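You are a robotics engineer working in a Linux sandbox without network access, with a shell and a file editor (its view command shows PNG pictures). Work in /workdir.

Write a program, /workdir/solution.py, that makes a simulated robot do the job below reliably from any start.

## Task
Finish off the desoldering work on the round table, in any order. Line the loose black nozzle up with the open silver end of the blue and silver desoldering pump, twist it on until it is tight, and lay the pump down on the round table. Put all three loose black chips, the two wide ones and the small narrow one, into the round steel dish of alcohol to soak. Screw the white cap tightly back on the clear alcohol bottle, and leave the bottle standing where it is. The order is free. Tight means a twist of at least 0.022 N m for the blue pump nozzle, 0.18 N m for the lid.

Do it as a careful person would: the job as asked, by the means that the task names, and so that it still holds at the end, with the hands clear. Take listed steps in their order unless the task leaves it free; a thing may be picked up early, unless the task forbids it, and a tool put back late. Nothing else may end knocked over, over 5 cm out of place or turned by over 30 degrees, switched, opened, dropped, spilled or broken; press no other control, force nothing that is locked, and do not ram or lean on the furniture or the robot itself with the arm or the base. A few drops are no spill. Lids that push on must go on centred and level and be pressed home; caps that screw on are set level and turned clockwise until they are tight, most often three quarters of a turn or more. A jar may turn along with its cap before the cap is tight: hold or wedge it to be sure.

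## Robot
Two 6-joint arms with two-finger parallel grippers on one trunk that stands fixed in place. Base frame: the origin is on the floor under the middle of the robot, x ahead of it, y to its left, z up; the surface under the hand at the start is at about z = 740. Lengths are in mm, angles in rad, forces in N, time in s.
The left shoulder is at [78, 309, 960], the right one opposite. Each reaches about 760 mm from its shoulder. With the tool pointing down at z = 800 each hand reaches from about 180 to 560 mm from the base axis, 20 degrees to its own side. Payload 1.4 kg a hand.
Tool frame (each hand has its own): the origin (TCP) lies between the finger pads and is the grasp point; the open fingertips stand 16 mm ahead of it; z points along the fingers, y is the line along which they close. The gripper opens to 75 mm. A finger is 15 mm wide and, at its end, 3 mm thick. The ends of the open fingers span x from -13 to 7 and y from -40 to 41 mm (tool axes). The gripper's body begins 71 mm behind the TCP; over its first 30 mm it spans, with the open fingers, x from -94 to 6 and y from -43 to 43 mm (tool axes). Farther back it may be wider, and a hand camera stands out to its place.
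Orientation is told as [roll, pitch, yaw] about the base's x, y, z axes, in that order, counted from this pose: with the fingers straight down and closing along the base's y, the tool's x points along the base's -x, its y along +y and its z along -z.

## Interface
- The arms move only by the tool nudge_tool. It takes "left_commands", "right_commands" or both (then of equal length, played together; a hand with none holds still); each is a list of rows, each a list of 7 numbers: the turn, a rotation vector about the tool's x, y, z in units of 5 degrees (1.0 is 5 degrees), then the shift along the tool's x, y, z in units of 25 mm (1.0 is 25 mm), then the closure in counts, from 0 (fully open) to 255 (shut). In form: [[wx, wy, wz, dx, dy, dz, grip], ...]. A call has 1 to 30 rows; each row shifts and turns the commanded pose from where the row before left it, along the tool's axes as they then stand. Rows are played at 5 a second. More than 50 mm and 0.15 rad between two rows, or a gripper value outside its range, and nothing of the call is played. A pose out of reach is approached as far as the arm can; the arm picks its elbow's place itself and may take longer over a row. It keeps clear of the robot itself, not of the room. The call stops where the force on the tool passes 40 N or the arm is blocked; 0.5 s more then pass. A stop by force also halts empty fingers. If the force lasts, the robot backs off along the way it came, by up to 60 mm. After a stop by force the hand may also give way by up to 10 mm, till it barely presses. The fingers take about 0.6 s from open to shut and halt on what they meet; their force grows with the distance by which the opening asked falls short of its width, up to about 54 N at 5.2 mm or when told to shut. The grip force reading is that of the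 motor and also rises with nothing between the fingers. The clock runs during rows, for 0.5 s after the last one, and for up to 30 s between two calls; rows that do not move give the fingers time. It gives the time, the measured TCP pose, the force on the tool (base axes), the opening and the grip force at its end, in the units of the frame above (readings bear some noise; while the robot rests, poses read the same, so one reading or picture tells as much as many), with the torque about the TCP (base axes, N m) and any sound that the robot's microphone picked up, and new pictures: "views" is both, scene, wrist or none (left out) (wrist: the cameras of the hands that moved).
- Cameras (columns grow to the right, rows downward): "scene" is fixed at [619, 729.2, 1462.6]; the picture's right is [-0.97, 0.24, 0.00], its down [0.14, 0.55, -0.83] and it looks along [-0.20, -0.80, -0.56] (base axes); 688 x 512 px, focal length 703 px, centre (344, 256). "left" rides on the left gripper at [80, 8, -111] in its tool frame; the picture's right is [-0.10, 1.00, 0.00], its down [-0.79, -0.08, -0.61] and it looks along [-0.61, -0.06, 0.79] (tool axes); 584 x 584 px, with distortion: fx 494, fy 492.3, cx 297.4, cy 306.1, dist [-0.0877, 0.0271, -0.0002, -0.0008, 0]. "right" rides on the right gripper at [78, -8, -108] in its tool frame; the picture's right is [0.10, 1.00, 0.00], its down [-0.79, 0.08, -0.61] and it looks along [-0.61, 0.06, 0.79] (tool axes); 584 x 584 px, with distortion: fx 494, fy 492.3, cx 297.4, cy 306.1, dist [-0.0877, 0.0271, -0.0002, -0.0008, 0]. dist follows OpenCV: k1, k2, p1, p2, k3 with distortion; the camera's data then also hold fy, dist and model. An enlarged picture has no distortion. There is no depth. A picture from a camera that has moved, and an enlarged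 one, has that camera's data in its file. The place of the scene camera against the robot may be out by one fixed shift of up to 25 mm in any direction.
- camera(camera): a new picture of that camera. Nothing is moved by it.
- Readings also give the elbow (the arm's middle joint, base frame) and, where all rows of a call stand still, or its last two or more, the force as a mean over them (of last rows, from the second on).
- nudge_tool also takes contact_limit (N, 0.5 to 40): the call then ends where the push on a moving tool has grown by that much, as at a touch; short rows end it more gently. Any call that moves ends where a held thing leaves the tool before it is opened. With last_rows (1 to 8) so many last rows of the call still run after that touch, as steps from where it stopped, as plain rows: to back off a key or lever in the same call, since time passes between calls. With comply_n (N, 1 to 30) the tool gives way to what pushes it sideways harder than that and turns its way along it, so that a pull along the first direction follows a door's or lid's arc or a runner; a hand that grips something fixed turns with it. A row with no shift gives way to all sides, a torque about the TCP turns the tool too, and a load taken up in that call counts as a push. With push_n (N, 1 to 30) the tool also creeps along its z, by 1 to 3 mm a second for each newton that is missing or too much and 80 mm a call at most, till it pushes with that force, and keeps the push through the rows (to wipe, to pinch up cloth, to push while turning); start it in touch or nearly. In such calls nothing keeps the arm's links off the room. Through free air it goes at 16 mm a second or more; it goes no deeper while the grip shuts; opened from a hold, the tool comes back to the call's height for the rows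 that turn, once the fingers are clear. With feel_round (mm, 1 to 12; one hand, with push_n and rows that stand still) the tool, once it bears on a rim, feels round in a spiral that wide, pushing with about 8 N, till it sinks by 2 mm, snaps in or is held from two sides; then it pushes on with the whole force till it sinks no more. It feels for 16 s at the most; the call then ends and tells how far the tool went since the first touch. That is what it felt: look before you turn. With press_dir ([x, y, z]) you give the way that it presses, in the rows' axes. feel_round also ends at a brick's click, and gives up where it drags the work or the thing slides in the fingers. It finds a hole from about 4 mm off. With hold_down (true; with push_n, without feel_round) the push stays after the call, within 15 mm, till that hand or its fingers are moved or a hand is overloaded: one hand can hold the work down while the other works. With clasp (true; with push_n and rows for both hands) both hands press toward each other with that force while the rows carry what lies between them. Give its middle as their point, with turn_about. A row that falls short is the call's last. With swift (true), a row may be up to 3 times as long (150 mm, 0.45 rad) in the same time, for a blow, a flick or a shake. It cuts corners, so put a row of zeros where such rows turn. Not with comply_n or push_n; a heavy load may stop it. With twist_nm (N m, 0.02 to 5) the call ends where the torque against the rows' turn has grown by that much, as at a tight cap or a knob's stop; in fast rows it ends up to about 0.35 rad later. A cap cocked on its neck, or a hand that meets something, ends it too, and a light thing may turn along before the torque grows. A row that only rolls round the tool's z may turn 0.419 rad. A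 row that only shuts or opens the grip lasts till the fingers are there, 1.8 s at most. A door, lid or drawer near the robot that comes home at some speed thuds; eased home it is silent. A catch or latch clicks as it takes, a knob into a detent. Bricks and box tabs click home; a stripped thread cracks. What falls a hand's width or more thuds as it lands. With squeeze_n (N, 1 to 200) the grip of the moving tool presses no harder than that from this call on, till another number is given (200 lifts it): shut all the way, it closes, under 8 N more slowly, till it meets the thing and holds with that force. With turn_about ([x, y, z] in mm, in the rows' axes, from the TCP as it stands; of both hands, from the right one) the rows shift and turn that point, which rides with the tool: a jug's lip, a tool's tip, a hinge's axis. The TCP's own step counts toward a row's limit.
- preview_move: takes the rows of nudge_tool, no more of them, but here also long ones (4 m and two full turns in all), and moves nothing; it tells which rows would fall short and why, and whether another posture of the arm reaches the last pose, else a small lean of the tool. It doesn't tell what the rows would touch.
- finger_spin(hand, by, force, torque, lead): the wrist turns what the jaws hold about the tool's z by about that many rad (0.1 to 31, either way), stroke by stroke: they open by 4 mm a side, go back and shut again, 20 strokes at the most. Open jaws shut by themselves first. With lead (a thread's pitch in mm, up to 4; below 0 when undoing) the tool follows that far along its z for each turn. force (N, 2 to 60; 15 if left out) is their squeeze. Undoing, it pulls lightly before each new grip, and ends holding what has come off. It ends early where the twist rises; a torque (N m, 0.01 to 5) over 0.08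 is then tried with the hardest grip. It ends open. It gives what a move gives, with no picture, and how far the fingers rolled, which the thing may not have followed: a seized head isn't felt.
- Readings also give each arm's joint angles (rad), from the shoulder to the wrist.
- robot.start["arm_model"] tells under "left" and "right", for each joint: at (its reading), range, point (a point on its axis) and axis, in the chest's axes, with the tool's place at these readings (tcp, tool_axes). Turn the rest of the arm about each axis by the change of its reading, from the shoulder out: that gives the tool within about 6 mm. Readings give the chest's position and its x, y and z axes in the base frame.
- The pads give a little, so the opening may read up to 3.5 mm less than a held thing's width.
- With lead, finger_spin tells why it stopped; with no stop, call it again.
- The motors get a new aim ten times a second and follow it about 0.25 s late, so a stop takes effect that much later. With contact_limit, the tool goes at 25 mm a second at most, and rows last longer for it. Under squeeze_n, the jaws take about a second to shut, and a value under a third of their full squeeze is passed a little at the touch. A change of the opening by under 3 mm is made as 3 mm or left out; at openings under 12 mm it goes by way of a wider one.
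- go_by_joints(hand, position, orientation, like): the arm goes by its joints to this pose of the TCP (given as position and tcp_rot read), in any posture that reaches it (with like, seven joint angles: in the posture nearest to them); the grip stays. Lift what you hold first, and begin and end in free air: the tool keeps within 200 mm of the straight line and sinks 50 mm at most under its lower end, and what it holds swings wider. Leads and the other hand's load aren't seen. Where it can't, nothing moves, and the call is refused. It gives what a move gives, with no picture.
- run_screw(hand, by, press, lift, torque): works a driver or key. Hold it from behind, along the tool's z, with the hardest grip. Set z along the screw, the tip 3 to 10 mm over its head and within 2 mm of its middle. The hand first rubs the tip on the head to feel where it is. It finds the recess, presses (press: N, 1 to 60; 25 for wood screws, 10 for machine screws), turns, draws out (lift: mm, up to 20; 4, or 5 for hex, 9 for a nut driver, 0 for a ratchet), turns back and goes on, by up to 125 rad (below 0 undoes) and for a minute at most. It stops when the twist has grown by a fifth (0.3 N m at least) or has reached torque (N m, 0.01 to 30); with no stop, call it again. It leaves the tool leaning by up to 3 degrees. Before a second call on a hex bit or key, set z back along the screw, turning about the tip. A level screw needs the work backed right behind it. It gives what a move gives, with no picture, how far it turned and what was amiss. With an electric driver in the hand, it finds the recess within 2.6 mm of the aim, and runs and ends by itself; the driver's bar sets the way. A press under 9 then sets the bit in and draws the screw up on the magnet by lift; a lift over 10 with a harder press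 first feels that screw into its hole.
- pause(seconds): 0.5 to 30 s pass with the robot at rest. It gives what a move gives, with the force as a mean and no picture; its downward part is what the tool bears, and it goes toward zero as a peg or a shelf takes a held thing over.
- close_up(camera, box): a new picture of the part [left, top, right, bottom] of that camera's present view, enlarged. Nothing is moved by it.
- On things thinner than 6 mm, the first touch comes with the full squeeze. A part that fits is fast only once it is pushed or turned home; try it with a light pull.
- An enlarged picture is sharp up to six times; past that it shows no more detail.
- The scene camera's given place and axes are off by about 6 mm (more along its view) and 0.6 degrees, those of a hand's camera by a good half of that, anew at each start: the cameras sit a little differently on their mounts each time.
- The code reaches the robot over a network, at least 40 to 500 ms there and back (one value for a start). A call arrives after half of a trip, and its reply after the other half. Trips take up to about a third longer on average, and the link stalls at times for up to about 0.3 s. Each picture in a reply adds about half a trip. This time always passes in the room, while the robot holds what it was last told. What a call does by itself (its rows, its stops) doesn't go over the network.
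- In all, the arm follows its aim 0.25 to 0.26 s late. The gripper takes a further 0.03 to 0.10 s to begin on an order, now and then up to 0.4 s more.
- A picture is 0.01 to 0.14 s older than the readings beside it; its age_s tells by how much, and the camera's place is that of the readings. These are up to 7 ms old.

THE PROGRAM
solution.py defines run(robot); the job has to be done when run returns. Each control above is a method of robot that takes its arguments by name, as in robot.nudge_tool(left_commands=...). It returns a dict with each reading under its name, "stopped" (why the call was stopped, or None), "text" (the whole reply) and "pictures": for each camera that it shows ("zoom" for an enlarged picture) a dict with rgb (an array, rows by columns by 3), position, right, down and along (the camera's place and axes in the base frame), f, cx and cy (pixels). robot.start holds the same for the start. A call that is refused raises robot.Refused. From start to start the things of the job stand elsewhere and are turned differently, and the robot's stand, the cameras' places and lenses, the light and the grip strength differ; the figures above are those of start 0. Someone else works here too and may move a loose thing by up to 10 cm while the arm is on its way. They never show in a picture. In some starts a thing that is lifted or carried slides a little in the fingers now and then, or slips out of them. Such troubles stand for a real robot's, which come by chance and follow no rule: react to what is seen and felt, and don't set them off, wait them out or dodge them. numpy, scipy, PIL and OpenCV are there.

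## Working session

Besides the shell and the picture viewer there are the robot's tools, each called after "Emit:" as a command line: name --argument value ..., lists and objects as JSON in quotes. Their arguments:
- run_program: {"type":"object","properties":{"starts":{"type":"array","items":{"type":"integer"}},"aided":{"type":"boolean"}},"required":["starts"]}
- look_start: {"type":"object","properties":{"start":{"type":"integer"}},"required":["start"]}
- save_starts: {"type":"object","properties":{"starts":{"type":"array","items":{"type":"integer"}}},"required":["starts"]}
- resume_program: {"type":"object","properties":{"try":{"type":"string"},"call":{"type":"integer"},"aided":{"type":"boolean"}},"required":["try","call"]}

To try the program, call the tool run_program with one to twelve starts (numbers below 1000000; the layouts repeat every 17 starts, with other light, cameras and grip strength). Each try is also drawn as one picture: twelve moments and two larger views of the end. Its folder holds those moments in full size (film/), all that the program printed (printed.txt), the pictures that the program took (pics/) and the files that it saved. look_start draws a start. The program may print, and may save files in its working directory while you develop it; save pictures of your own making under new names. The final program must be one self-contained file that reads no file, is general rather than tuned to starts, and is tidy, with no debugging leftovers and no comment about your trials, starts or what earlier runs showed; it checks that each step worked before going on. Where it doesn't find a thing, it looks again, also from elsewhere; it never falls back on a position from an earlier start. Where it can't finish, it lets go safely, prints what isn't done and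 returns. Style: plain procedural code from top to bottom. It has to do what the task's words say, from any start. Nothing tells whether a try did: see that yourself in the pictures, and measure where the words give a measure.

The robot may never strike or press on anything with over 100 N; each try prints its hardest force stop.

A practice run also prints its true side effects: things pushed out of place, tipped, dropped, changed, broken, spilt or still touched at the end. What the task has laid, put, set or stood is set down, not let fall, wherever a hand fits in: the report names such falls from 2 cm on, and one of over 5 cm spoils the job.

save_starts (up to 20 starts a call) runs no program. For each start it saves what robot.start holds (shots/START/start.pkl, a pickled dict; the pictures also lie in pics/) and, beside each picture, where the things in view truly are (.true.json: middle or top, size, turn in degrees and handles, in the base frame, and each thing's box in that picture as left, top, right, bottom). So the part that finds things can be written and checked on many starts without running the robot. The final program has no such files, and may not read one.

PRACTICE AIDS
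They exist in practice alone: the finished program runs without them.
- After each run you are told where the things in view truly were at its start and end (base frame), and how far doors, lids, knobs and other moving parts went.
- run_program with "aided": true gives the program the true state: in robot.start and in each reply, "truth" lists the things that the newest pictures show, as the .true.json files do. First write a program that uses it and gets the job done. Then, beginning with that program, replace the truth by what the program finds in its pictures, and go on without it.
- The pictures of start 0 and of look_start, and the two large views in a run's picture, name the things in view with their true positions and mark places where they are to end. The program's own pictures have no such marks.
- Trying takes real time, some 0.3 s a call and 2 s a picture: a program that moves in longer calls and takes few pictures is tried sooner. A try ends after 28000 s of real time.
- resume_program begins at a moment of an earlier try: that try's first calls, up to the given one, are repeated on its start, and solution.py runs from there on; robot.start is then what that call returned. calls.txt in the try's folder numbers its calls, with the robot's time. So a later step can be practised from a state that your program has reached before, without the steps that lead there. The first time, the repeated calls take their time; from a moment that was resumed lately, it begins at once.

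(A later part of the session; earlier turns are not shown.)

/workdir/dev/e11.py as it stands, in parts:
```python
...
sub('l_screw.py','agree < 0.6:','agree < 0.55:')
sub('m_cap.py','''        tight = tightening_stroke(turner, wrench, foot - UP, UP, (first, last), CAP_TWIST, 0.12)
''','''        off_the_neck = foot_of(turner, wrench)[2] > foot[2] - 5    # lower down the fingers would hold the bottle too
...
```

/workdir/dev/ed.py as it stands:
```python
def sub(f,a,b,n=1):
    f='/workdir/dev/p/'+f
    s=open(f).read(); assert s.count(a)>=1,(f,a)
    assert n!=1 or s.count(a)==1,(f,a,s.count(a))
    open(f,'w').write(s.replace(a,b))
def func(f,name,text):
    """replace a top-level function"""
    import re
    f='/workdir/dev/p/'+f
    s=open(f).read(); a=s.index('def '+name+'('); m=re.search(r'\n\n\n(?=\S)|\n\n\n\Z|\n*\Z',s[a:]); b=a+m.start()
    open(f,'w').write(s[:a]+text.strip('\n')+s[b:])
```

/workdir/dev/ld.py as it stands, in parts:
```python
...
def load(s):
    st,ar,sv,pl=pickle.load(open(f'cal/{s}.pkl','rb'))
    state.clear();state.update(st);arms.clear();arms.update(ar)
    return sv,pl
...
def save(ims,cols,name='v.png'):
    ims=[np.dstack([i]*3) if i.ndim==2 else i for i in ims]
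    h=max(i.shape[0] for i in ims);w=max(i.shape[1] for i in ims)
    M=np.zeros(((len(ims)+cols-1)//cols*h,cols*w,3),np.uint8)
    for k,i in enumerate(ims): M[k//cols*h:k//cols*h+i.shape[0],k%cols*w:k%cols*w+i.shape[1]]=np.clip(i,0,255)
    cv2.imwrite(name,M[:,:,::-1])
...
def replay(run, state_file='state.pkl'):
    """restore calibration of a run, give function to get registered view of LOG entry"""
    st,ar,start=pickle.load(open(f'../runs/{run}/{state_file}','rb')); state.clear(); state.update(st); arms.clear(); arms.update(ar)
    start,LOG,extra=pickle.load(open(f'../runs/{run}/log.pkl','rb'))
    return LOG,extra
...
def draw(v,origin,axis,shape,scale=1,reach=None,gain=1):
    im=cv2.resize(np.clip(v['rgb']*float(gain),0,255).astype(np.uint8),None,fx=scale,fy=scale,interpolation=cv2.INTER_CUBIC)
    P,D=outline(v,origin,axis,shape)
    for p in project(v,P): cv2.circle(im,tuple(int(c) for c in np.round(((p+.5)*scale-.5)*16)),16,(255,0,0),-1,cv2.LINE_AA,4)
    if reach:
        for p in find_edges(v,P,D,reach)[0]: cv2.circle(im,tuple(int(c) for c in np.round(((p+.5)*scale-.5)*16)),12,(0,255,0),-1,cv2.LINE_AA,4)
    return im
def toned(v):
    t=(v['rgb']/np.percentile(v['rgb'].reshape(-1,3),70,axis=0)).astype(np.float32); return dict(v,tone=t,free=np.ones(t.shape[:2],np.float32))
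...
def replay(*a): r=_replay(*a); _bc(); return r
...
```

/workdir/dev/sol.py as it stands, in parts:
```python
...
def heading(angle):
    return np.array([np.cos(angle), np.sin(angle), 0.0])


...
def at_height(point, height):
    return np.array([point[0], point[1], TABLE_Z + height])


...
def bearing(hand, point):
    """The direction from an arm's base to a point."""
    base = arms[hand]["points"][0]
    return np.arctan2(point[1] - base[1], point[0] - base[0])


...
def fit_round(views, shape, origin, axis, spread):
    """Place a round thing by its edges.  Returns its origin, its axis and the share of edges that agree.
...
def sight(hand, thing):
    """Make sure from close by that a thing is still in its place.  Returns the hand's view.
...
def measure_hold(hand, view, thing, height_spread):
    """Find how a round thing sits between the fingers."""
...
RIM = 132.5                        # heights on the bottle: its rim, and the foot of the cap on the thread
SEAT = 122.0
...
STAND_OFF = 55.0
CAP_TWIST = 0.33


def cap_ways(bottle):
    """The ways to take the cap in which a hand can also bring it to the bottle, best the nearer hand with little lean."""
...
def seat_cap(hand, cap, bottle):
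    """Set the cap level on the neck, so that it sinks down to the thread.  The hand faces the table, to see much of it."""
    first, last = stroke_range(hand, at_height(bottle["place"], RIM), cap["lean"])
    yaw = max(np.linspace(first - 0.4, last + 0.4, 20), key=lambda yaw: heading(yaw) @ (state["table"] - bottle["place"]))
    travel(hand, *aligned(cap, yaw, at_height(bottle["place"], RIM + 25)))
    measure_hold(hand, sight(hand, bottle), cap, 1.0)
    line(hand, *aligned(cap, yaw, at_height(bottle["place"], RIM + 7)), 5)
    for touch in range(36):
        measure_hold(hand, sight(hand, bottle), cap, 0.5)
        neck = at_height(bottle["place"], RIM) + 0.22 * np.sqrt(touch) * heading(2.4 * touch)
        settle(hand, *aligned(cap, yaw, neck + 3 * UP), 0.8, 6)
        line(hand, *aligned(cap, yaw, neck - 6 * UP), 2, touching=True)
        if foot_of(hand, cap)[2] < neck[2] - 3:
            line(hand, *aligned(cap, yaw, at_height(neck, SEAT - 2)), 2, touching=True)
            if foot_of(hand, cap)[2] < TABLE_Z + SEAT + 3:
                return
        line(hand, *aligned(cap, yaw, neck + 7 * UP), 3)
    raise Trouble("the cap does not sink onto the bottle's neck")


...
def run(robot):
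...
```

Emit:
run_program --starts '[410,413,416,404,400,356]' --aided true

```text
start 410: the program ran to its end; ended at 602 s after 547 calls; force stops 0; side effects: alcohol bottle/cap is still touched; picture: runs/047_start410/film.png
truly, at the start (base frame, mm): alcohol bottle middle [402.0, 195.0, 806.0], turned 1.0 degrees; salvaged KVM3618T driver chip middle [372.0, -81.0, 742.0], turned 101.0 degrees; wash dish middle [481.0, -99.0, 763.0], turned -45.0 degrees; salvaged KVM3618 driver chip middle [408.0, -202.0, 742.0], turned -112.0 degrees; logic chip middle [383.0, -3.0, 743.0], turned -127.0 degrees; blue desoldering pump middle [348.0, 21.0, 750.0], turned -52.0 degrees; round table top [495.0, 0.0, 740.0], turned -45.0 degrees; blue pump nozzle middle [297.0, -85.0, 753.0], turned -45.0 degrees; blue pump release button middle [360.0, 30.0, 761.0], slid to -0.0 (shut 0.0, open 2.0); lid middle [255.0, 71.0, 748.0], turned -45.0 degrees; blue pump plunger middle [399.0, 60.0, 753.0], slid to -0.0 (shut 0.0, open 26.0); white pocket screwdriver middle [615.0, -74.0, 746.0], turned 174.0 degrees
truly, at the end (base frame, mm): alcohol bottle middle [402.0, 196.0, 806.0], turned 1.0 degrees; salvaged KVM3618T driver chip middle [372.0, -81.0, 742.0], turned 101.0 degrees; wash dish middle [481.0, -99.0, 763.0], turned -45.0 degrees; salvaged KVM3618 driver chip middle [408.0, -202.0, 742.0], turned -112.0 degrees; logic chip middle [383.0, -3.0, 743.0], turned -127.0 degrees; blue desoldering pump middle [348.0, 21.0, 750.0], turned -52.0 degrees; round table top [495.0, 0.0, 740.0], turned -45.0 degrees; lid middle [402.0, 198.0, 888.0], turned -64.0 degrees; blue pump plunger middle [399.0, 60.0, 753.0], slid to -0.0 (shut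 0.0, open 26.0); blue pump release button middle [360.0, 30.0, 761.0], slid to -0.0 (shut 0.0, open 2.0); newspaper middle [586.0, 100.0, 744.0], its own corners [[427.0, 76.0, 740.0], [454.0, 46.0, 740.0], [652.0, 227.0, 740.0], [626.0, 256.0, 740.0]], 57% lying open; blue pump nozzle middle [297.0, -85.0, 753.0], turned -45.0 degrees; set square middle [695.0, -33.0, 741.0], turned -45.0 degrees; white pocket screwdriver middle [615.0, -74.0, 746.0], turned 174.0 degrees
truly, parts that move: blue pump release button slides from 0 (shut) to 2 (open) mm: -0 at the start, -0 to -0 on the way, -0 at the end; blue pump plunger slides from 0 (shut) to 26 (open) mm: -0 at the start, -0 to -0 on the way, -0 at the end

start 413: the program ran to its end; ended at 551 s after 534 calls; force stops 0; side effects: alcohol bottle/cap is still touched; picture: runs/047_start413/film.png
truly, at the start (base frame, mm): alcohol bottle middle [449.0, 230.0, 806.0], turned -18.0 degrees; salvaged KVM3618T driver chip middle [506.0, -222.0, 742.0], turned -103.0 degrees; wash dish middle [437.0, -18.0, 763.0], turned -132.0 degrees; salvaged KVM3618 driver chip middle [470.0, -181.0, 742.0], turned 121.0 degrees; logic chip middle [476.0, -128.0, 743.0], turned 124.0 degrees; blue desoldering pump middle [384.0, 56.0, 750.0], turned -52.0 degrees; round table top [530.0, 36.0, 740.0], turned -45.0 degrees; blue pump nozzle middle [332.0, -49.0, 753.0], turned -45.0 degrees; blue pump release button middle [395.0, 65.0, 761.0], slid to -0.0 (shut 0.0, open 2.0); lid middle [290.0, 106.0, 748.0], turned -45.0 degrees; blue pump plunger middle [434.0, 95.0, 753.0], slid to -0.0 (shut 0.0, open 26.0); blue soldering iron middle [624.0, -161.0, 755.0], turned -97.0 degrees;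 white pocket screwdriver middle [650.0, -39.0, 746.0], turned 174.0 degrees
truly, at the end (base frame, mm): alcohol bottle middle [449.0, 230.0, 806.0], turned -18.0 degrees; salvaged KVM3618T driver chip middle [506.0, -222.0, 742.0], turned -103.0 degrees; wash dish middle [437.0, -18.0, 763.0], turned -132.0 degrees; salvaged KVM3618 driver chip middle [470.0, -181.0, 742.0], turned 121.0 degrees; logic chip middle [476.0, -128.0, 743.0], turned 124.0 degrees; blue desoldering pump middle [384.0, 56.0, 750.0], turned -52.0 degrees; round table top [530.0, 36.0, 740.0], turned -45.0 degrees; lid middle [447.0, 230.0, 885.0], turned -67.0 degrees; blue pump plunger middle [434.0, 95.0, 753.0], slid to -0.0 (shut 0.0, open 26.0); blue pump release button middle [395.0, 65.0, 761.0], slid to -0.0 (shut 0.0, open 2.0); newspaper middle [621.0, 136.0, 744.0], its own corners [[462.0, 112.0, 740.0], [489.0, 82.0, 740.0], [687.0, 262.0, 740.0], [661.0, 291.0, 740.0]], 57% lying open; blue pump nozzle middle [332.0, -49.0, 753.0], turned -45.0 degrees; set square middle [731.0, 3.0, 741.0], turned -45.0 degrees; white pocket screwdriver middle [650.0, -39.0, 746.0], turned 174.0 degrees
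truly, parts that move: blue pump release button slides from 0 (shut) to 2 (open) mm: -0 at the start, -0 to -0 on the way, -0 at the end; blue pump plunger slides from 0 (shut) to 26 (open) mm: -0 at the start, -0 to -0 on the way, -0 at the end

start 416: the program ran to its end; ended at 231 s after 176 calls; force stops 0; side effects: alcohol bottle/cap is still touched; picture: runs/047_start416/film.png
truly, at the start (base frame, mm): alcohol bottle middle [512.0, 118.0, 806.0], turned 123.0 degrees; salvaged KVM3618T driver chip middle [529.0, -233.0, 742.0], turned -76.0 degrees; wash dish middle [587.0, -134.0, 763.0], turned -45.0 degrees; salvaged KVM3618 driver chip middle [582.0, -293.0, 742.0], turned 19.0 degrees; logic chip middle [499.0, -122.0, 743.0], turned -137.0 degrees; blue desoldering pump middle [454.0, -14.0, 750.0], turned -52.0 degrees; round table top [601.0, -35.0, 740.0], turned -45.0 degrees; blue pump nozzle middle [403.0, -120.0, 753.0], turned -45.0 degrees; lid middle [361.0, 35.0, 748.0], turned -45.0 degrees; blue pump plunger middle [505.0, 25.0, 753.0], slid to -0.0 (shut 0.0, open 26.0)
truly, at the end (base frame, mm): alcohol bottle middle [513.0, 116.0, 825.0], turned 122.0 degrees; salvaged KVM3618T driver chip middle [529.0, -233.0, 742.0], turned -76.0 degrees; wash dish middle [587.0, -134.0, 763.0], turned -45.0 degrees; salvaged KVM3618 driver chip middle [582.0, -293.0, 742.0], turned 19.0 degrees; logic chip middle [499.0, -122.0, 743.0], turned -137.0 degrees; blue desoldering pump middle [454.0, -14.0, 750.0], turned -52.0 degrees; lid middle [513.0, 116.0, 890.0], turned -59.0 degrees; blue pump plunger middle [505.0, 25.0, 753.0], slid to -0.0 (shut 0.0, open 26.0); blue pump release button middle [466.0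, -5.0, 761.0], slid to -0.0 (shut 0.0, open 2.0); newspaper middle [692.0, 65.0, 744.0], its own corners [[533.0, 41.0, 740.0], [560.0, 11.0, 740.0], [758.0, 192.0, 740.0], [732.0, 221.0, 740.0]], 57% lying open; blue pump nozzle middle [403.0, -120.0, 753.0], turned -45.0 degrees; white pocket screwdriver middle [721.0, -110.0, 746.0], turned 174.0 degrees; set square middle [802.0, -68.0, 741.0], turned -45.0 degrees; blue soldering iron middle [694.0, -232.0, 755.0], turned -97.0 degrees
truly, parts that move: blue pump plunger slides from 0 (shut) to 26 (open) mm: -0 at the start, -0 to -0 on the way, -0 at the end; blue pump release button slides from 0 (shut) to 2 (open) mm: -0 at the start, -0 to -0 on the way, -0 at the end
An attempt to peck failed: the bottle is not where it was.

start 404: the program ran to its end; ended at 503 s after 529 calls; force stops 0; side effects: alcohol bottle/cap is still touched; picture: runs/047_start404/film.png
truly, at the start (base frame, mm): alcohol bottle middle [496.0, 277.0, 806.0], turned 62.0 degrees; salvaged KVM3618T driver chip middle [509.0, 41.0, 742.0], turned -158.0 degrees; wash dish middle [552.0, -28.0, 763.0], turned -45.0 degrees; salvaged KVM3618 driver chip middle [502.0, -129.0, 742.0], turned 48.0 degrees; logic chip middle [512.0, -86.0, 743.0], turned -45.0 degrees; blue desoldering pump middle [419.0, 92.0, 750.0], turned -52.0 degrees; round table top [566.0, 71.0, 740.0], turned -45.0 degrees; blue pump nozzle middle [368.0, -14.0, 753.0], turned -45.0 degrees; lid middle [325.0, 142.0, 748.0], turned -45.0 degrees; blue pump release button middle [430.0, 101.0, 761.0], slid to -0.0 (shut 0.0, open 2.0); blue pump plunger middle [469.0, 131.0, 753.0], slid to -0.0 (shut 0.0, open 26.0)
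truly, at the end (base frame, mm): alcohol bottle middle [496.0, 277.0, 806.0], turned 62.0 degrees; salvaged KVM3618T driver chip middle [509.0, 41.0, 742.0], turned -158.0 degrees; wash dish middle [552.0, -28.0, 763.0], turned -45.0 degrees; salvaged KVM3618 driver chip middle [502.0, -129.0, 742.0], turned 48.0 degrees; logic chip middle [512.0, -86.0, 743.0], turned -45.0 degrees; blue desoldering pump middle [419.0, 92.0, 750.0], turned -52.0 degrees; round table top [566.0, 71.0, 740.0], turned -45.0 degrees; lid middle [497.0, 279.0, 887.0], turned -91.0 degrees; blue pump plunger middle [469.0, 131.0, 753.0], slid to -0.0 (shut 0.0, open 26.0); blue pump release button middle [430.0, 101.0, 761.0], slid to -0.0 (shut 0.0, open 2.0); newspaper middle [657.0, 171.0, 744.0], its own corners [[498.0, 147.0, 740.0], [524.0, 117.0, 740.0], [722.0, 298.0, 740.0], [697.0, 327.0, 740.0]], 57% lying open; blue pump nozzle middle [368.0, -14.0, 753.0], turned -45.0 degrees; set square middle [766.0, 38.0, 741.0], turned -45.0 degrees; white pocket screwdriver middle [686.0, -4.0, 746.0], turned 174.0 degrees
truly, parts that move: blue pump release button slides from 0 (shut) to 2 (open) mm: -0 at the start, -0 to -0 on the way, -0 at the end; blue pump plunger slides from 0 (shut) to 26 (open) mm: -0 at the start, -0 to -0 on the way, -0 at the end; green pump plunger slides from 0 (shut) to 26 (open) mm: -0 at the start, -0 to -0 on the way, -0 at the end

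start 400: the program ran to its end; ended at 525 s after 528 calls; force stops 0; side effects: alcohol bottle/cap is still touched; picture: runs/047_start400/film.png
truly, at the start (base frame, mm): alcohol bottle middle [422.0, 192.0, 806.0], turned -84.0 degrees; salvaged KVM3618T driver chip middle [390.0, -37.0, 742.0], turned 1.0 degrees; wash dish middle [516.0, -64.0, 763.0], turned -45.0 degrees; salvaged KVM3618 driver chip middle [375.0, -107.0, 742.0], turned -79.0 degrees; logic chip middle [448.0, -23.0, 743.0], turned 6.0 degrees; blue desoldering pump middle [384.0, 56.0, 750.0], turned -52.0 degrees; round table top [530.0, 35.0, 740.0], turned -45.0 degrees; blue pump nozzle middle [332.0, -49.0, 753.0], turned -45.0 degrees; blue pump release button middle [395.0, 65.0, 761.0], slid to -0.0 (shut 0.0, open 2.0); lid middle [290.0, 106.0, 748.0], turned -45.0 degrees; blue pump plunger middle [434.0, 95.0, 753.0], slid to -0.0 (shut 0.0, open 26.0); blue soldering iron middle [624.0, -161.0, 755.0], turned -97.0 degrees; white pocket screwdriver middle [650.0, -39.0, 746.0], turned 174.0 degrees
truly, at the end (base frame, mm): alcohol bottle middle [423.0, 192.0, 806.0], turned -84.0 degrees; salvaged KVM3618T driver chip middle [390.0, -37.0, 742.0], turned 1.0 degrees; wash dish middle [516.0, -64.0, 763.0], turned -45.0 degrees; salvaged KVM3618 driver chip middle [375.0, -107.0, 742.0], turned -79.0 degrees; logic chip middle [448.0, -23.0, 743.0], turned 6.0 degrees; blue desoldering pump middle [384.0, 56.0, 750.0], turned -52.0 degrees; round table top [530.0, 35.0, 740.0], turned -45.0 degrees; lid middle [423.0, 193.0, 886.0], turned -54.0 degrees; blue pump plunger middle [434.0, 95.0, 753.0], slid to -0.0 (shut 0.0, open 26.0);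 blue pump release button middle [395.0, 65.0, 761.0], slid to -0.0 (shut 0.0, open 2.0); newspaper middle [621.0, 135.0, 744.0], its own corners [[462.0, 112.0, 740.0], [489.0, 82.0, 740.0], [687.0, 262.0, 740.0], [661.0, 291.0, 740.0]], 57% lying open; blue pump nozzle middle [332.0, -49.0, 753.0], turned -45.0 degrees; white pocket screwdriver middle [650.0, -39.0, 746.0], turned 174.0 degrees; set square middle [731.0, 3.0, 741.0], turned -45.0 degrees; blue soldering iron middle [624.0, -161.0, 755.0], turned -97.0 degrees
truly, parts that move: blue pump release button slides from 0 (shut) to 2 (open) mm: -0 at the start, -0 to -0 on the way, -0 at the end; blue pump plunger slides from 0 (shut) to 26 (open) mm: -0 at the start, -0 to -0 on the way, -0 at the end

start 356: the program ran to its end; ended at 535 s after 556 calls; force stops 0; side effects: alcohol bottle/cap is still touched; picture: runs/047_start356/film.png
truly, at the start (base frame, mm): alcohol bottle middle [486.0, 133.0, 806.0], turned 60.0 degrees; salvaged KVM3618T driver chip middle [589.0, -141.0, 742.0], turned -146.0 degrees; wash dish middle [513.0, -82.0, 763.0], turned 52.0 degrees; salvaged KVM3618 driver chip middle [538.0, -263.0, 742.0], turned -148.0 degrees; logic chip middle [467.0, -138.0, 743.0], turned -42.0 degrees; blue desoldering pump middle [454.0, -14.0, 750.0], turned -52.0 degrees; round table top [601.0, -35.0, 740.0], turned -45.0 degrees; blue pump nozzle middle [403.0, -120.0, 753.0], turned -45.0 degrees; lid middle [361.0, 35.0, 748.0], turned -45.0 degrees; blue pump release button middle [466.0, -6.0, 761.0], slid to -0.0 (shut 0.0, open 2.0); blue pump plunger middle [505.0, 24.0, 753.0], slid to -0.0 (shut 0.0, open 26.0)
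truly, at the end (base frame, mm): alcohol bottle middle [487.0, 133.0, 806.0], turned 60.0 degrees; salvaged KVM3618T driver chip middle [589.0, -141.0, 742.0], turned -146.0 degrees; wash dish middle [513.0, -82.0, 763.0], turned 52.0 degrees; salvaged KVM3618 driver chip middle [538.0, -263.0, 742.0], turned -148.0 degrees; logic chip middle [467.0, -138.0, 743.0], turned -42.0 degrees; blue desoldering pump middle [454.0, -14.0, 750.0], turned -52.0 degrees; round table top [601.0, -35.0, 740.0], turned -45.0 degrees; lid middle [484.0, 133.0, 887.0], turned -58.0 degrees; blue pump plunger middle [505.0, 24.0, 753.0], slid to -0.0 (shut 0.0, open 26.0); blue pump release button middle [466.0, -6.0, 761.0], slid to -0.0 (shut 0.0, open 2.0); newspaper middle [692.0, 65.0, 744.0], its own corners [[533.0, 41.0, 740.0], [560.0, 11.0, 740.0], [758.0, 191.0, 740.0], [732.0, 221.0, 740.0]], 57% lying open; blue pump nozzle middle [403.0, -120.0, 753.0], turned -45.0 degrees; white pocket screwdriver middle [721.0, -110.0, 746.0], turned 174.0 degrees; set square middle [801.0, -68.0, 741.0], turned -45.0 degrees
truly, parts that move: blue pump release button slides from 0 (shut) to 2 (open) mm: -0 at the start, -0 to -0 on the way, -0 at the end; blue pump plunger slides from 0 (shut) to 26 (open) mm: -0 at the start, -0 to -0 on the way, -0 at the end
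```

```bash
cd /workdir; cp dev/final1.py solution.py; cd dev; cat > t108.py <<'E'
import pickle,glob,numpy as np
np.set_printoptions(precision=2,suppress=True,linewidth=200)
def rot(v,a): return np.array([v[0]*np.cos(a)+v[1]*np.sin(a),-v[0]*np.sin(a)+v[1]*np.cos(a),v[2]])
G=np.zeros((7,8));N=np.zeros((7,8));B=[]
for f in sorted(glob.glob('../runs/047*/out.pkl')):
    O=pickle.load(open(f,'rb')); ok=np.array([o[2] for o in O])
    bias=np.array([rot(o[4]-o[5],o[3]) for o in O]); B.append(np.nanmean(bias,0))
    A=np.array([o[:2] for o in O]); F=np.array([rot(o[6],o[3]) for o in O]); M=np.array([rot(o[7],o[3]) for o in O])
    print(f[12:20],len(O),ok.sum(),'true-est',B[-1],np.nanstd(bias,0)[:2],'ok aim',A[ok].mean(0),A[ok].std(0),'from',F[ok].mean(0)[:2],F[ok].std(0)[:2],'miss',M[ok].mean(0)[:2])
    for o in O: G[int(o[1]*2+3),int(o[0]*2+2)]+=o[2]; N[int(o[1]*2+3),int(o[0]*2+2)]+=1
print(np.mean(B,0)); print('a',np.arange(-1,2.6,.5)); print(G.astype(int)); print(G.sum(0),G.sum(1))
out=pickle.load(open('/tmp/pk.pkl','rb'))
print([ (r[9:],round(p[3][2]-740,1)) for r,_,_,_,P in out for p in P[:-1] if p[3][2]-p[2][2]<864])
E
python3 t108.py
```

```text
start356 56 6 true-est [ -1.84  -0.04 -55.97] [0.41 0.32] ok aim [ 0.75 -0.83] [0.85 0.62] from [ 1.14 -0.88] [0.51 0.87] miss [ 1.   -0.47]
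start400 56 12 true-est [ -1.15  -0.12 -56.72] [0.38 0.3 ] ok aim [ 1.   -0.25] [0.96 0.9 ] from [ 0.96 -0.43] [1.06 0.77] miss [ 1.56 -0.06]
start404 56 11 true-est [ -1.32   0.52 -57.08] [0.34 0.31] ok aim [ 1.05 -0.5 ] [1.1  0.64] from [ 0.83 -0.44] [0.91 0.66] miss [ 1.15 -0.28]
start410 56 10 true-est [ -2.54  -0.   -55.47] [0.41 0.33] ok aim [ 1.5 -0.6] [0.81 0.54] from [ 1.32 -0.8 ] [0.84 0.69] miss [ 1.92 -0.34]
start413 56 9 true-est [ -1.93  -0.07 -55.71] [0.31 0.32] ok aim [ 1.5  -0.67] [0.94 0.58] from [ 1.68 -0.46] [1.24 0.71] miss [1.79 0.05]
start416 12 4 true-est [ -0.71   0.14 -57.11] [2.12 0.25] ok aim [ 1.   -0.38] [0.61 0.82] from [ 0.98 -0.61] [0.42 0.6 ] miss [ 0.76 -0.38]
[ -1.58   0.07 -56.34]
a [-1.  -0.5  0.   0.5  1.   1.5  2.   2.5]
[[0 0 0 0 1 3 1 1]
 [0 1 0 4 3 5 3 2]
 [0 2 0 0 4 2 3 2]
 [1 2 0 1 2 0 0 1]
 [0 0 0 0 0 1 2 1]
 [0 2 0 1 0 0 0 0]
 [0 0 1 0 0 0 0 0]]
[ 1.  7.  1.  6. 10. 11.  9.  7.] [ 6. 18. 13.  7.  4.  3.  1.]
[('67', np.float64(128.7)), ('67', np.float64(129.1)), ('67', np.float64(128.8)), ('84', np.float64(128.4)), ('84', np.float64(127.9)), ('84', np.float64(127.9)), ('141', np.float64(129.2)), ('141', np.float64(129.3)), ('141', np.float64(129.0)), ('141', np.float64(129.0)), ('345', np.float64(128.9)), ('345', np.float64(129.1)), ('345', np.float64(129.1)), ('345', np.float64(129.3)), ('345', np.float64(129.1)), ('345', np.float64(129.2)), ('345', np.float64(129.2)), ('345', np.float64(129.3))]
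```

```bash
cd /workdir/dev; cat p/h_fit.py | sed -n 1,96p | grep -v '^$' | cut -c1-190 | head -75
```

```text
# ---------------------------------------------------------------- fitting round things to their edges
def outline(view, origin, axis, shape):
    """Points on the edges that a round thing shows to a view, and the edges' directions there.
    Each entry of shape is (kind, radius, place along the axis[, second place]); kind is a
    "whole" ring, its "near" or "far" part, or the two "sides" of a cylinder.
    """
    towards = view["C"] - origin
    towards = towards - axis * (towards @ axis)
    front, across = unit(towards), np.cross(axis, unit(towards))
    points, directions = [], []
    for kind, radius, *along in shape:
        limit = np.arccos(min(radius / norm(towards), 0.9))
        if kind == "sides":
            places, angles = np.tile(np.linspace(*along, 12), 2), np.repeat([limit, -limit], 12)
        else:
            angles = {"whole": np.linspace(-np.pi, np.pi, 48, endpoint=False), "near": np.linspace(-limit, limit, 24),
                      "far": np.linspace(limit, 2 * np.pi - limit, 24)}[kind]
            places = np.full(len(angles), along[0])
        spokes = np.outer(np.cos(angles), front) + np.outer(np.sin(angles), across)
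        points.append(origin + np.outer(places, axis) + radius * spokes)
        directions.append(np.tile(axis, (len(angles), 1)) if kind == "sides" else np.cross(axis, spokes))
    return np.vstack(points), np.vstack(directions)
def edge_normals(view, points, directions):
    """The pixels of an outline's points, the outline's normals there, and the size of a pixel in mm."""
    pixels = project(view, points)
    tangents = project(view, points + 0.1 * directions) - pixels
    normals = tangents[:, ::-1] * [1, -1] / (np.linalg.norm(tangents, axis=1)[:, None] + 1e-9)
    return pixels, normals, norm(points.mean(0) - view["C"]) / view["K"][0, 0]
def edge_scores(view, points, directions, shifts):
    """For each of some shifts of an outline, how well it then lies on edges."""
    _, normals, pixel_size = edge_normals(view, points, directions)
    tone = np.sqrt(blur(view["tone"], 0.25 / pixel_size))
    pixels = project(view, points + shifts[:, None])
    sides = [(pixels + side / pixel_size * normals).astype(np.float32) for side in (-0.4, 0.4)]
    inner, outer = (cv2.remap(tone, side, None, cv2.INTER_LINEAR, borderMode=cv2.BORDER_REPLICATE) for side in sides)
    strength = np.linalg.norm(outer - inner, axis=2) * cv2.remap(view["free"], sides[0], None, cv2.INTER_LINEAR)
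    return (strength / (strength + 0.06)).mean(1)
def find_edges(view, points, directions, reach):
    """For points of an outline: the nearby edge's pixel, its normal in mm per pixel, and its weight."""
    pixels, normals, pixel_size = edge_normals(view, points, directions)
    steps = np.arange(-int(reach / pixel_size) - 3, int(reach / pixel_size) + 4)
    profiles, free = 0, 1
    for slide in (-2, -1, 0, 1, 2):
        places = ((pixels + slide * normals[:, ::-1] * [1, -1])[:, None] + steps[:, None] * normals[:, None]).astype(np.float32)
        profiles = profiles + cv2.remap(view["tone"], places[..., 0], places[..., 1], cv2.INTER_LINEAR) / 5
        free = free * cv2.remap(view["free"], places[..., 0], places[..., 1], cv2.INTER_LINEAR)
    profiles = np.sqrt(cv2.GaussianBlur(profiles, (5, 1), 0.9))
    strength = np.linalg.norm(profiles[:, 2:] - profiles[:, :-2], axis=2) * (free[:, 1:-1] > 0.99)
    favoured = np.minimum(strength, 0.05 + 0.2 * strength) * np.exp(-0.5 * (steps[1:-1] * pixel_size / reach) ** 2)
    best = favoured[:, 1:-1].argmax(1) + 1
    before, peak, after = (strength[np.arange(len(best)), best + k] for k in (-1, 0, 1))
    offsets = steps[best + 1] + np.clip(0.5 * (after - before) / np.maximum(2 * peak - after - before, 1e-6), -1, 1)
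    return pixels + offsets[:, None] * normals, normals * pixel_size, peak / (peak + 0.03)
def fit_round(views, shape, origin, axis, spread):
    """Place a round thing by its edges.  Returns its origin, its axis and the share of edges that agree.
    spread tells how far the origin (three values, mm) and the axis (rad) may be from the guess.
    """
    axis = unit(axis)
    tilts = np.linalg.svd(axis[None])[2][1:]
    def placed(x):
        return origin + x[:3] * spread[:3], unit(axis + spread[3] * x[3:] @ tilts)
    def misfit(x):
        return np.concatenate([((project(view, outline(view, *placed(x), shape)[0]) - pixels) * normals).sum(1)
                               for view, (pixels, normals, _) in zip(views, edges)])
    steps = np.arange(-3 * spread[:3].max(), 3 * spread[:3].max(), 0.4)
    starts = np.array(list(product(steps, steps))) @ np.linalg.pinv(views[0]["R"][:, :2].T * spread[:3]).T
    starts = starts[np.linalg.norm(starts, axis=1) < 3]
    scores = np.mean([edge_scores(view, *outline(view, origin, axis, shape), starts * spread[:3]) for view in views], 0)
    x = np.r_[starts[np.argmax(scores - 0.004 * (starts ** 2).sum(1))], 0, 0]
    for reach in (1.2, 0.7, 0.5):
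        edges = [find_edges(view, *outline(view, *placed(x), shape), reach) for view in views]
        weights, limit = np.concatenate([edge[2] for edge in edges]), 0.5 * reach
        x = x + least_squares(lambda change: np.r_[weights * limit * np.tanh(misfit(x + change) / limit), 0.3 * (x + change)],
                              np.zeros(5), max_nfev=15).x
    return *placed(x), float(np.mean((np.abs(misfit(x)) < 0.3) & (weights > 0.35)))
```

```bash
cd /workdir/dev; cat > t109.py <<'E'
from ld import *
from multiprocessing import Pool
def one(run):
    LOG,F=replay(run)
    F=[f for f in F if f[2][0][:3]==('far',13.6,15.5) and abs(f[3][2])<100]
    n,views,shape,origin,axis,spread,r=F[min(2,len(F)-1)]; v=toned(views[0]); out=[F[0][3]]
    for rad in (13.6,13.45,13.3):
        sh=[tuple(x+rad-13.6 if i==1 else x for i,x in enumerate(s)) for s in shape]
        o,a=F[0][3],F[0][4]
        for sp in (1.0,.5,.5,.5): o,a,ag=fit_round([v],sh,o,a,np.array([3,.7,sp,.05]))
        out.append(o)
    if run.endswith('400'): save([draw(v,r[0],r[1],shape,2,gain=1.3)],1,'/tmp/m.png')
    return np.array(out)[:,[0,2]].ravel()
runs=[r for r in sorted(os.listdir('../runs')) if r[:3] in('045',)]
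with Pool(6) as p: R=np.array(p.map(one,runs))
print(R[:,2:]-np.tile(R[:,:2],3)); print(R.mean(0))
E
python3 t109.py
```

```text
[[-1.39  0.93 -0.69 -0.05  0.01 -1.02]
 [-0.28  0.87  0.42 -0.2   1.12 -1.26]
 [-0.87  1.4  -0.2   0.4   0.47 -0.62]
 [-0.18  0.45  0.53 -0.57  1.22 -1.57]
 [-1.19  0.88 -0.5  -0.14  0.16 -1.12]
 [-1.75  2.2  -1.09  1.19 -0.42  0.17]
 [-1.01  0.84 -0.35 -0.12  0.3  -1.08]
 [-1.25  1.97 -0.58  1.04  0.17  0.03]
 [-1.15  1.24 -0.47  0.25  0.21 -0.74]
 [-1.1   0.81 -0.37 -0.23  0.37 -1.27]
 [-1.06  1.07 -0.37  0.07  0.3  -0.9 ]
 [-0.36 -0.15  0.31 -1.14  0.98 -2.13]]
[ 2.51 17.85  1.55 18.9   2.23 17.9   2.92 16.89]
```

View /tmp/m.png

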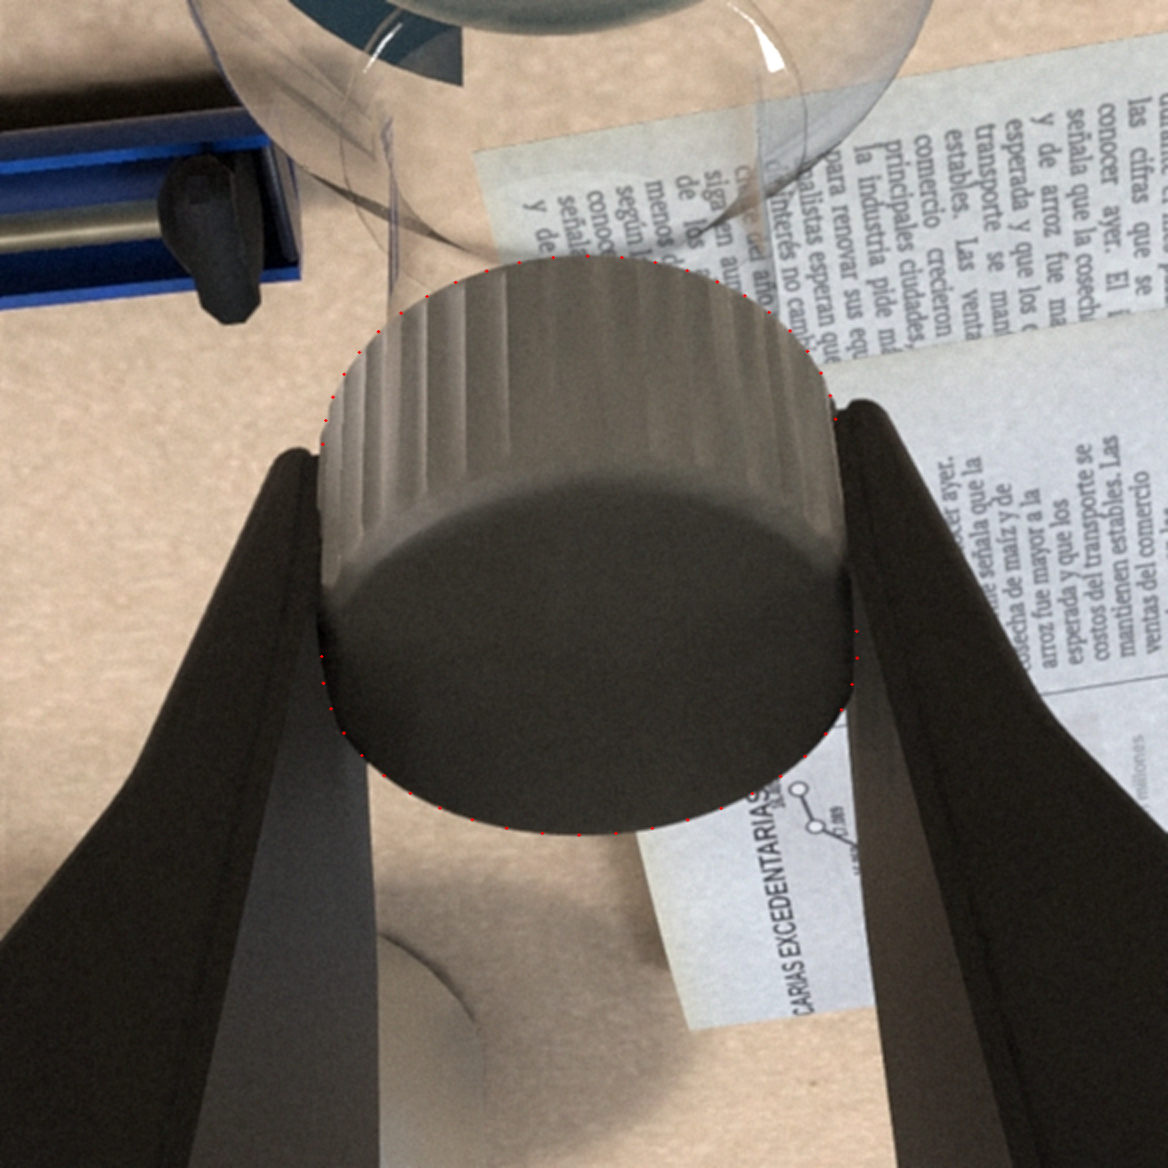

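```bash
cd /workdir/dev; python3 - <<'E'
from ed import *
sub('m_cap.py','''CAP_TWIST = 0.33
''','''CAP_TWIST = 0.33
CAP_PARALLAX = 1.9                 # a held cap seems to lie so much farther from the hand's camera than it does
SINKING_DRIFT = 0.8                # a hand that goes down drifts so far away from its arm's base
''')
sub('m_cap.py','''    for touch in range(36):
        measure_hold(hand, sight(hand, bottle), cap, 0.5)
        neck = at_height(bottle["place"], RIM) + 0.22 * np.sqrt(touch) * heading(2.4 * touch)
''','''    lead = CAP_PARALLAX * heading(yaw) - SINKING_DRIFT * heading(bearing(hand, bottle["place"]))
    for touch in range(36):
        measure_hold(hand, sight(hand, bottle), cap, 0.5)
        neck = at_height(bottle["place"], RIM) + lead + 0.25 * np.sqrt(touch) * heading(2.4 * touch)
''')
sub('m_cap.py','TABLE_Z + SEAT + 3:','TABLE_Z + SEAT + 4:')
E
./build.sh; python3 undefined.py sol.py; python3 -c "open('../solution.py','w').write(open('sol.py').read().rstrip('\n')+'\n')"; cp ../solution.py final2.py; rm -rf p_final2; cp -r p p_final2; grep -n "def seat_cap" -A22 ../solution.py; grep -nE "open\(|pickle|note\(|truth|start [0-9]|run [0-9]" ../solution.py; wc -l ../solution.py
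```

```text
undefined set()
unused set()
1533:def seat_cap(hand, cap, bottle):
1534-    """Set the cap level on the neck, so that it sinks down to the thread.  The hand faces the table, to see much of it."""
1535-    first, last = stroke_range(hand, at_height(bottle["place"], RIM), cap["lean"])
1536-    yaw = max(np.linspace(first - 0.4, last + 0.4, 20), key=lambda yaw: heading(yaw) @ (state["table"] - bottle["place"]))
1537-    travel(hand, *aligned(cap, yaw, at_height(bottle["place"], RIM + 25)))
1538-    measure_hold(hand, sight(hand, bottle), cap, 1.0)
1539-    line(hand, *aligned(cap, yaw, at_height(bottle["place"], RIM + 7)), 5)
1540-    lead = CAP_PARALLAX * heading(yaw) - SINKING_DRIFT * heading(bearing(hand, bottle["place"]))
1541-    for touch in range(36):
1542-        measure_hold(hand, sight(hand, bottle), cap, 0.5)
1543-        neck = at_height(bottle["place"], RIM) + lead + 0.25 * np.sqrt(touch) * heading(2.4 * touch)
1544-        settle(hand, *aligned(cap, yaw, neck + 3 * UP), 0.8, 6)
1545-        line(hand, *aligned(cap, yaw, neck - 6 * UP), 2, touching=True)
1546-        if foot_of(hand, cap)[2] < neck[2] - 3:
1547-            line(hand, *aligned(cap, yaw, at_height(neck, SEAT - 2)), 2, touching=True)
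1548-            if foot_of(hand, cap)[2] < TABLE_Z + SEAT + 4:
1549-                return
1550-        line(hand, *aligned(cap, yaw, neck + 7 * UP), 3)
1551-    raise Trouble("the cap does not sink onto the bottle's neck")
1552-
1553-
1554-def put_cap_on():
1555-    bottle, cap = thing_of("bottle"), thing_of("cap")
1993 ../solution.py
```

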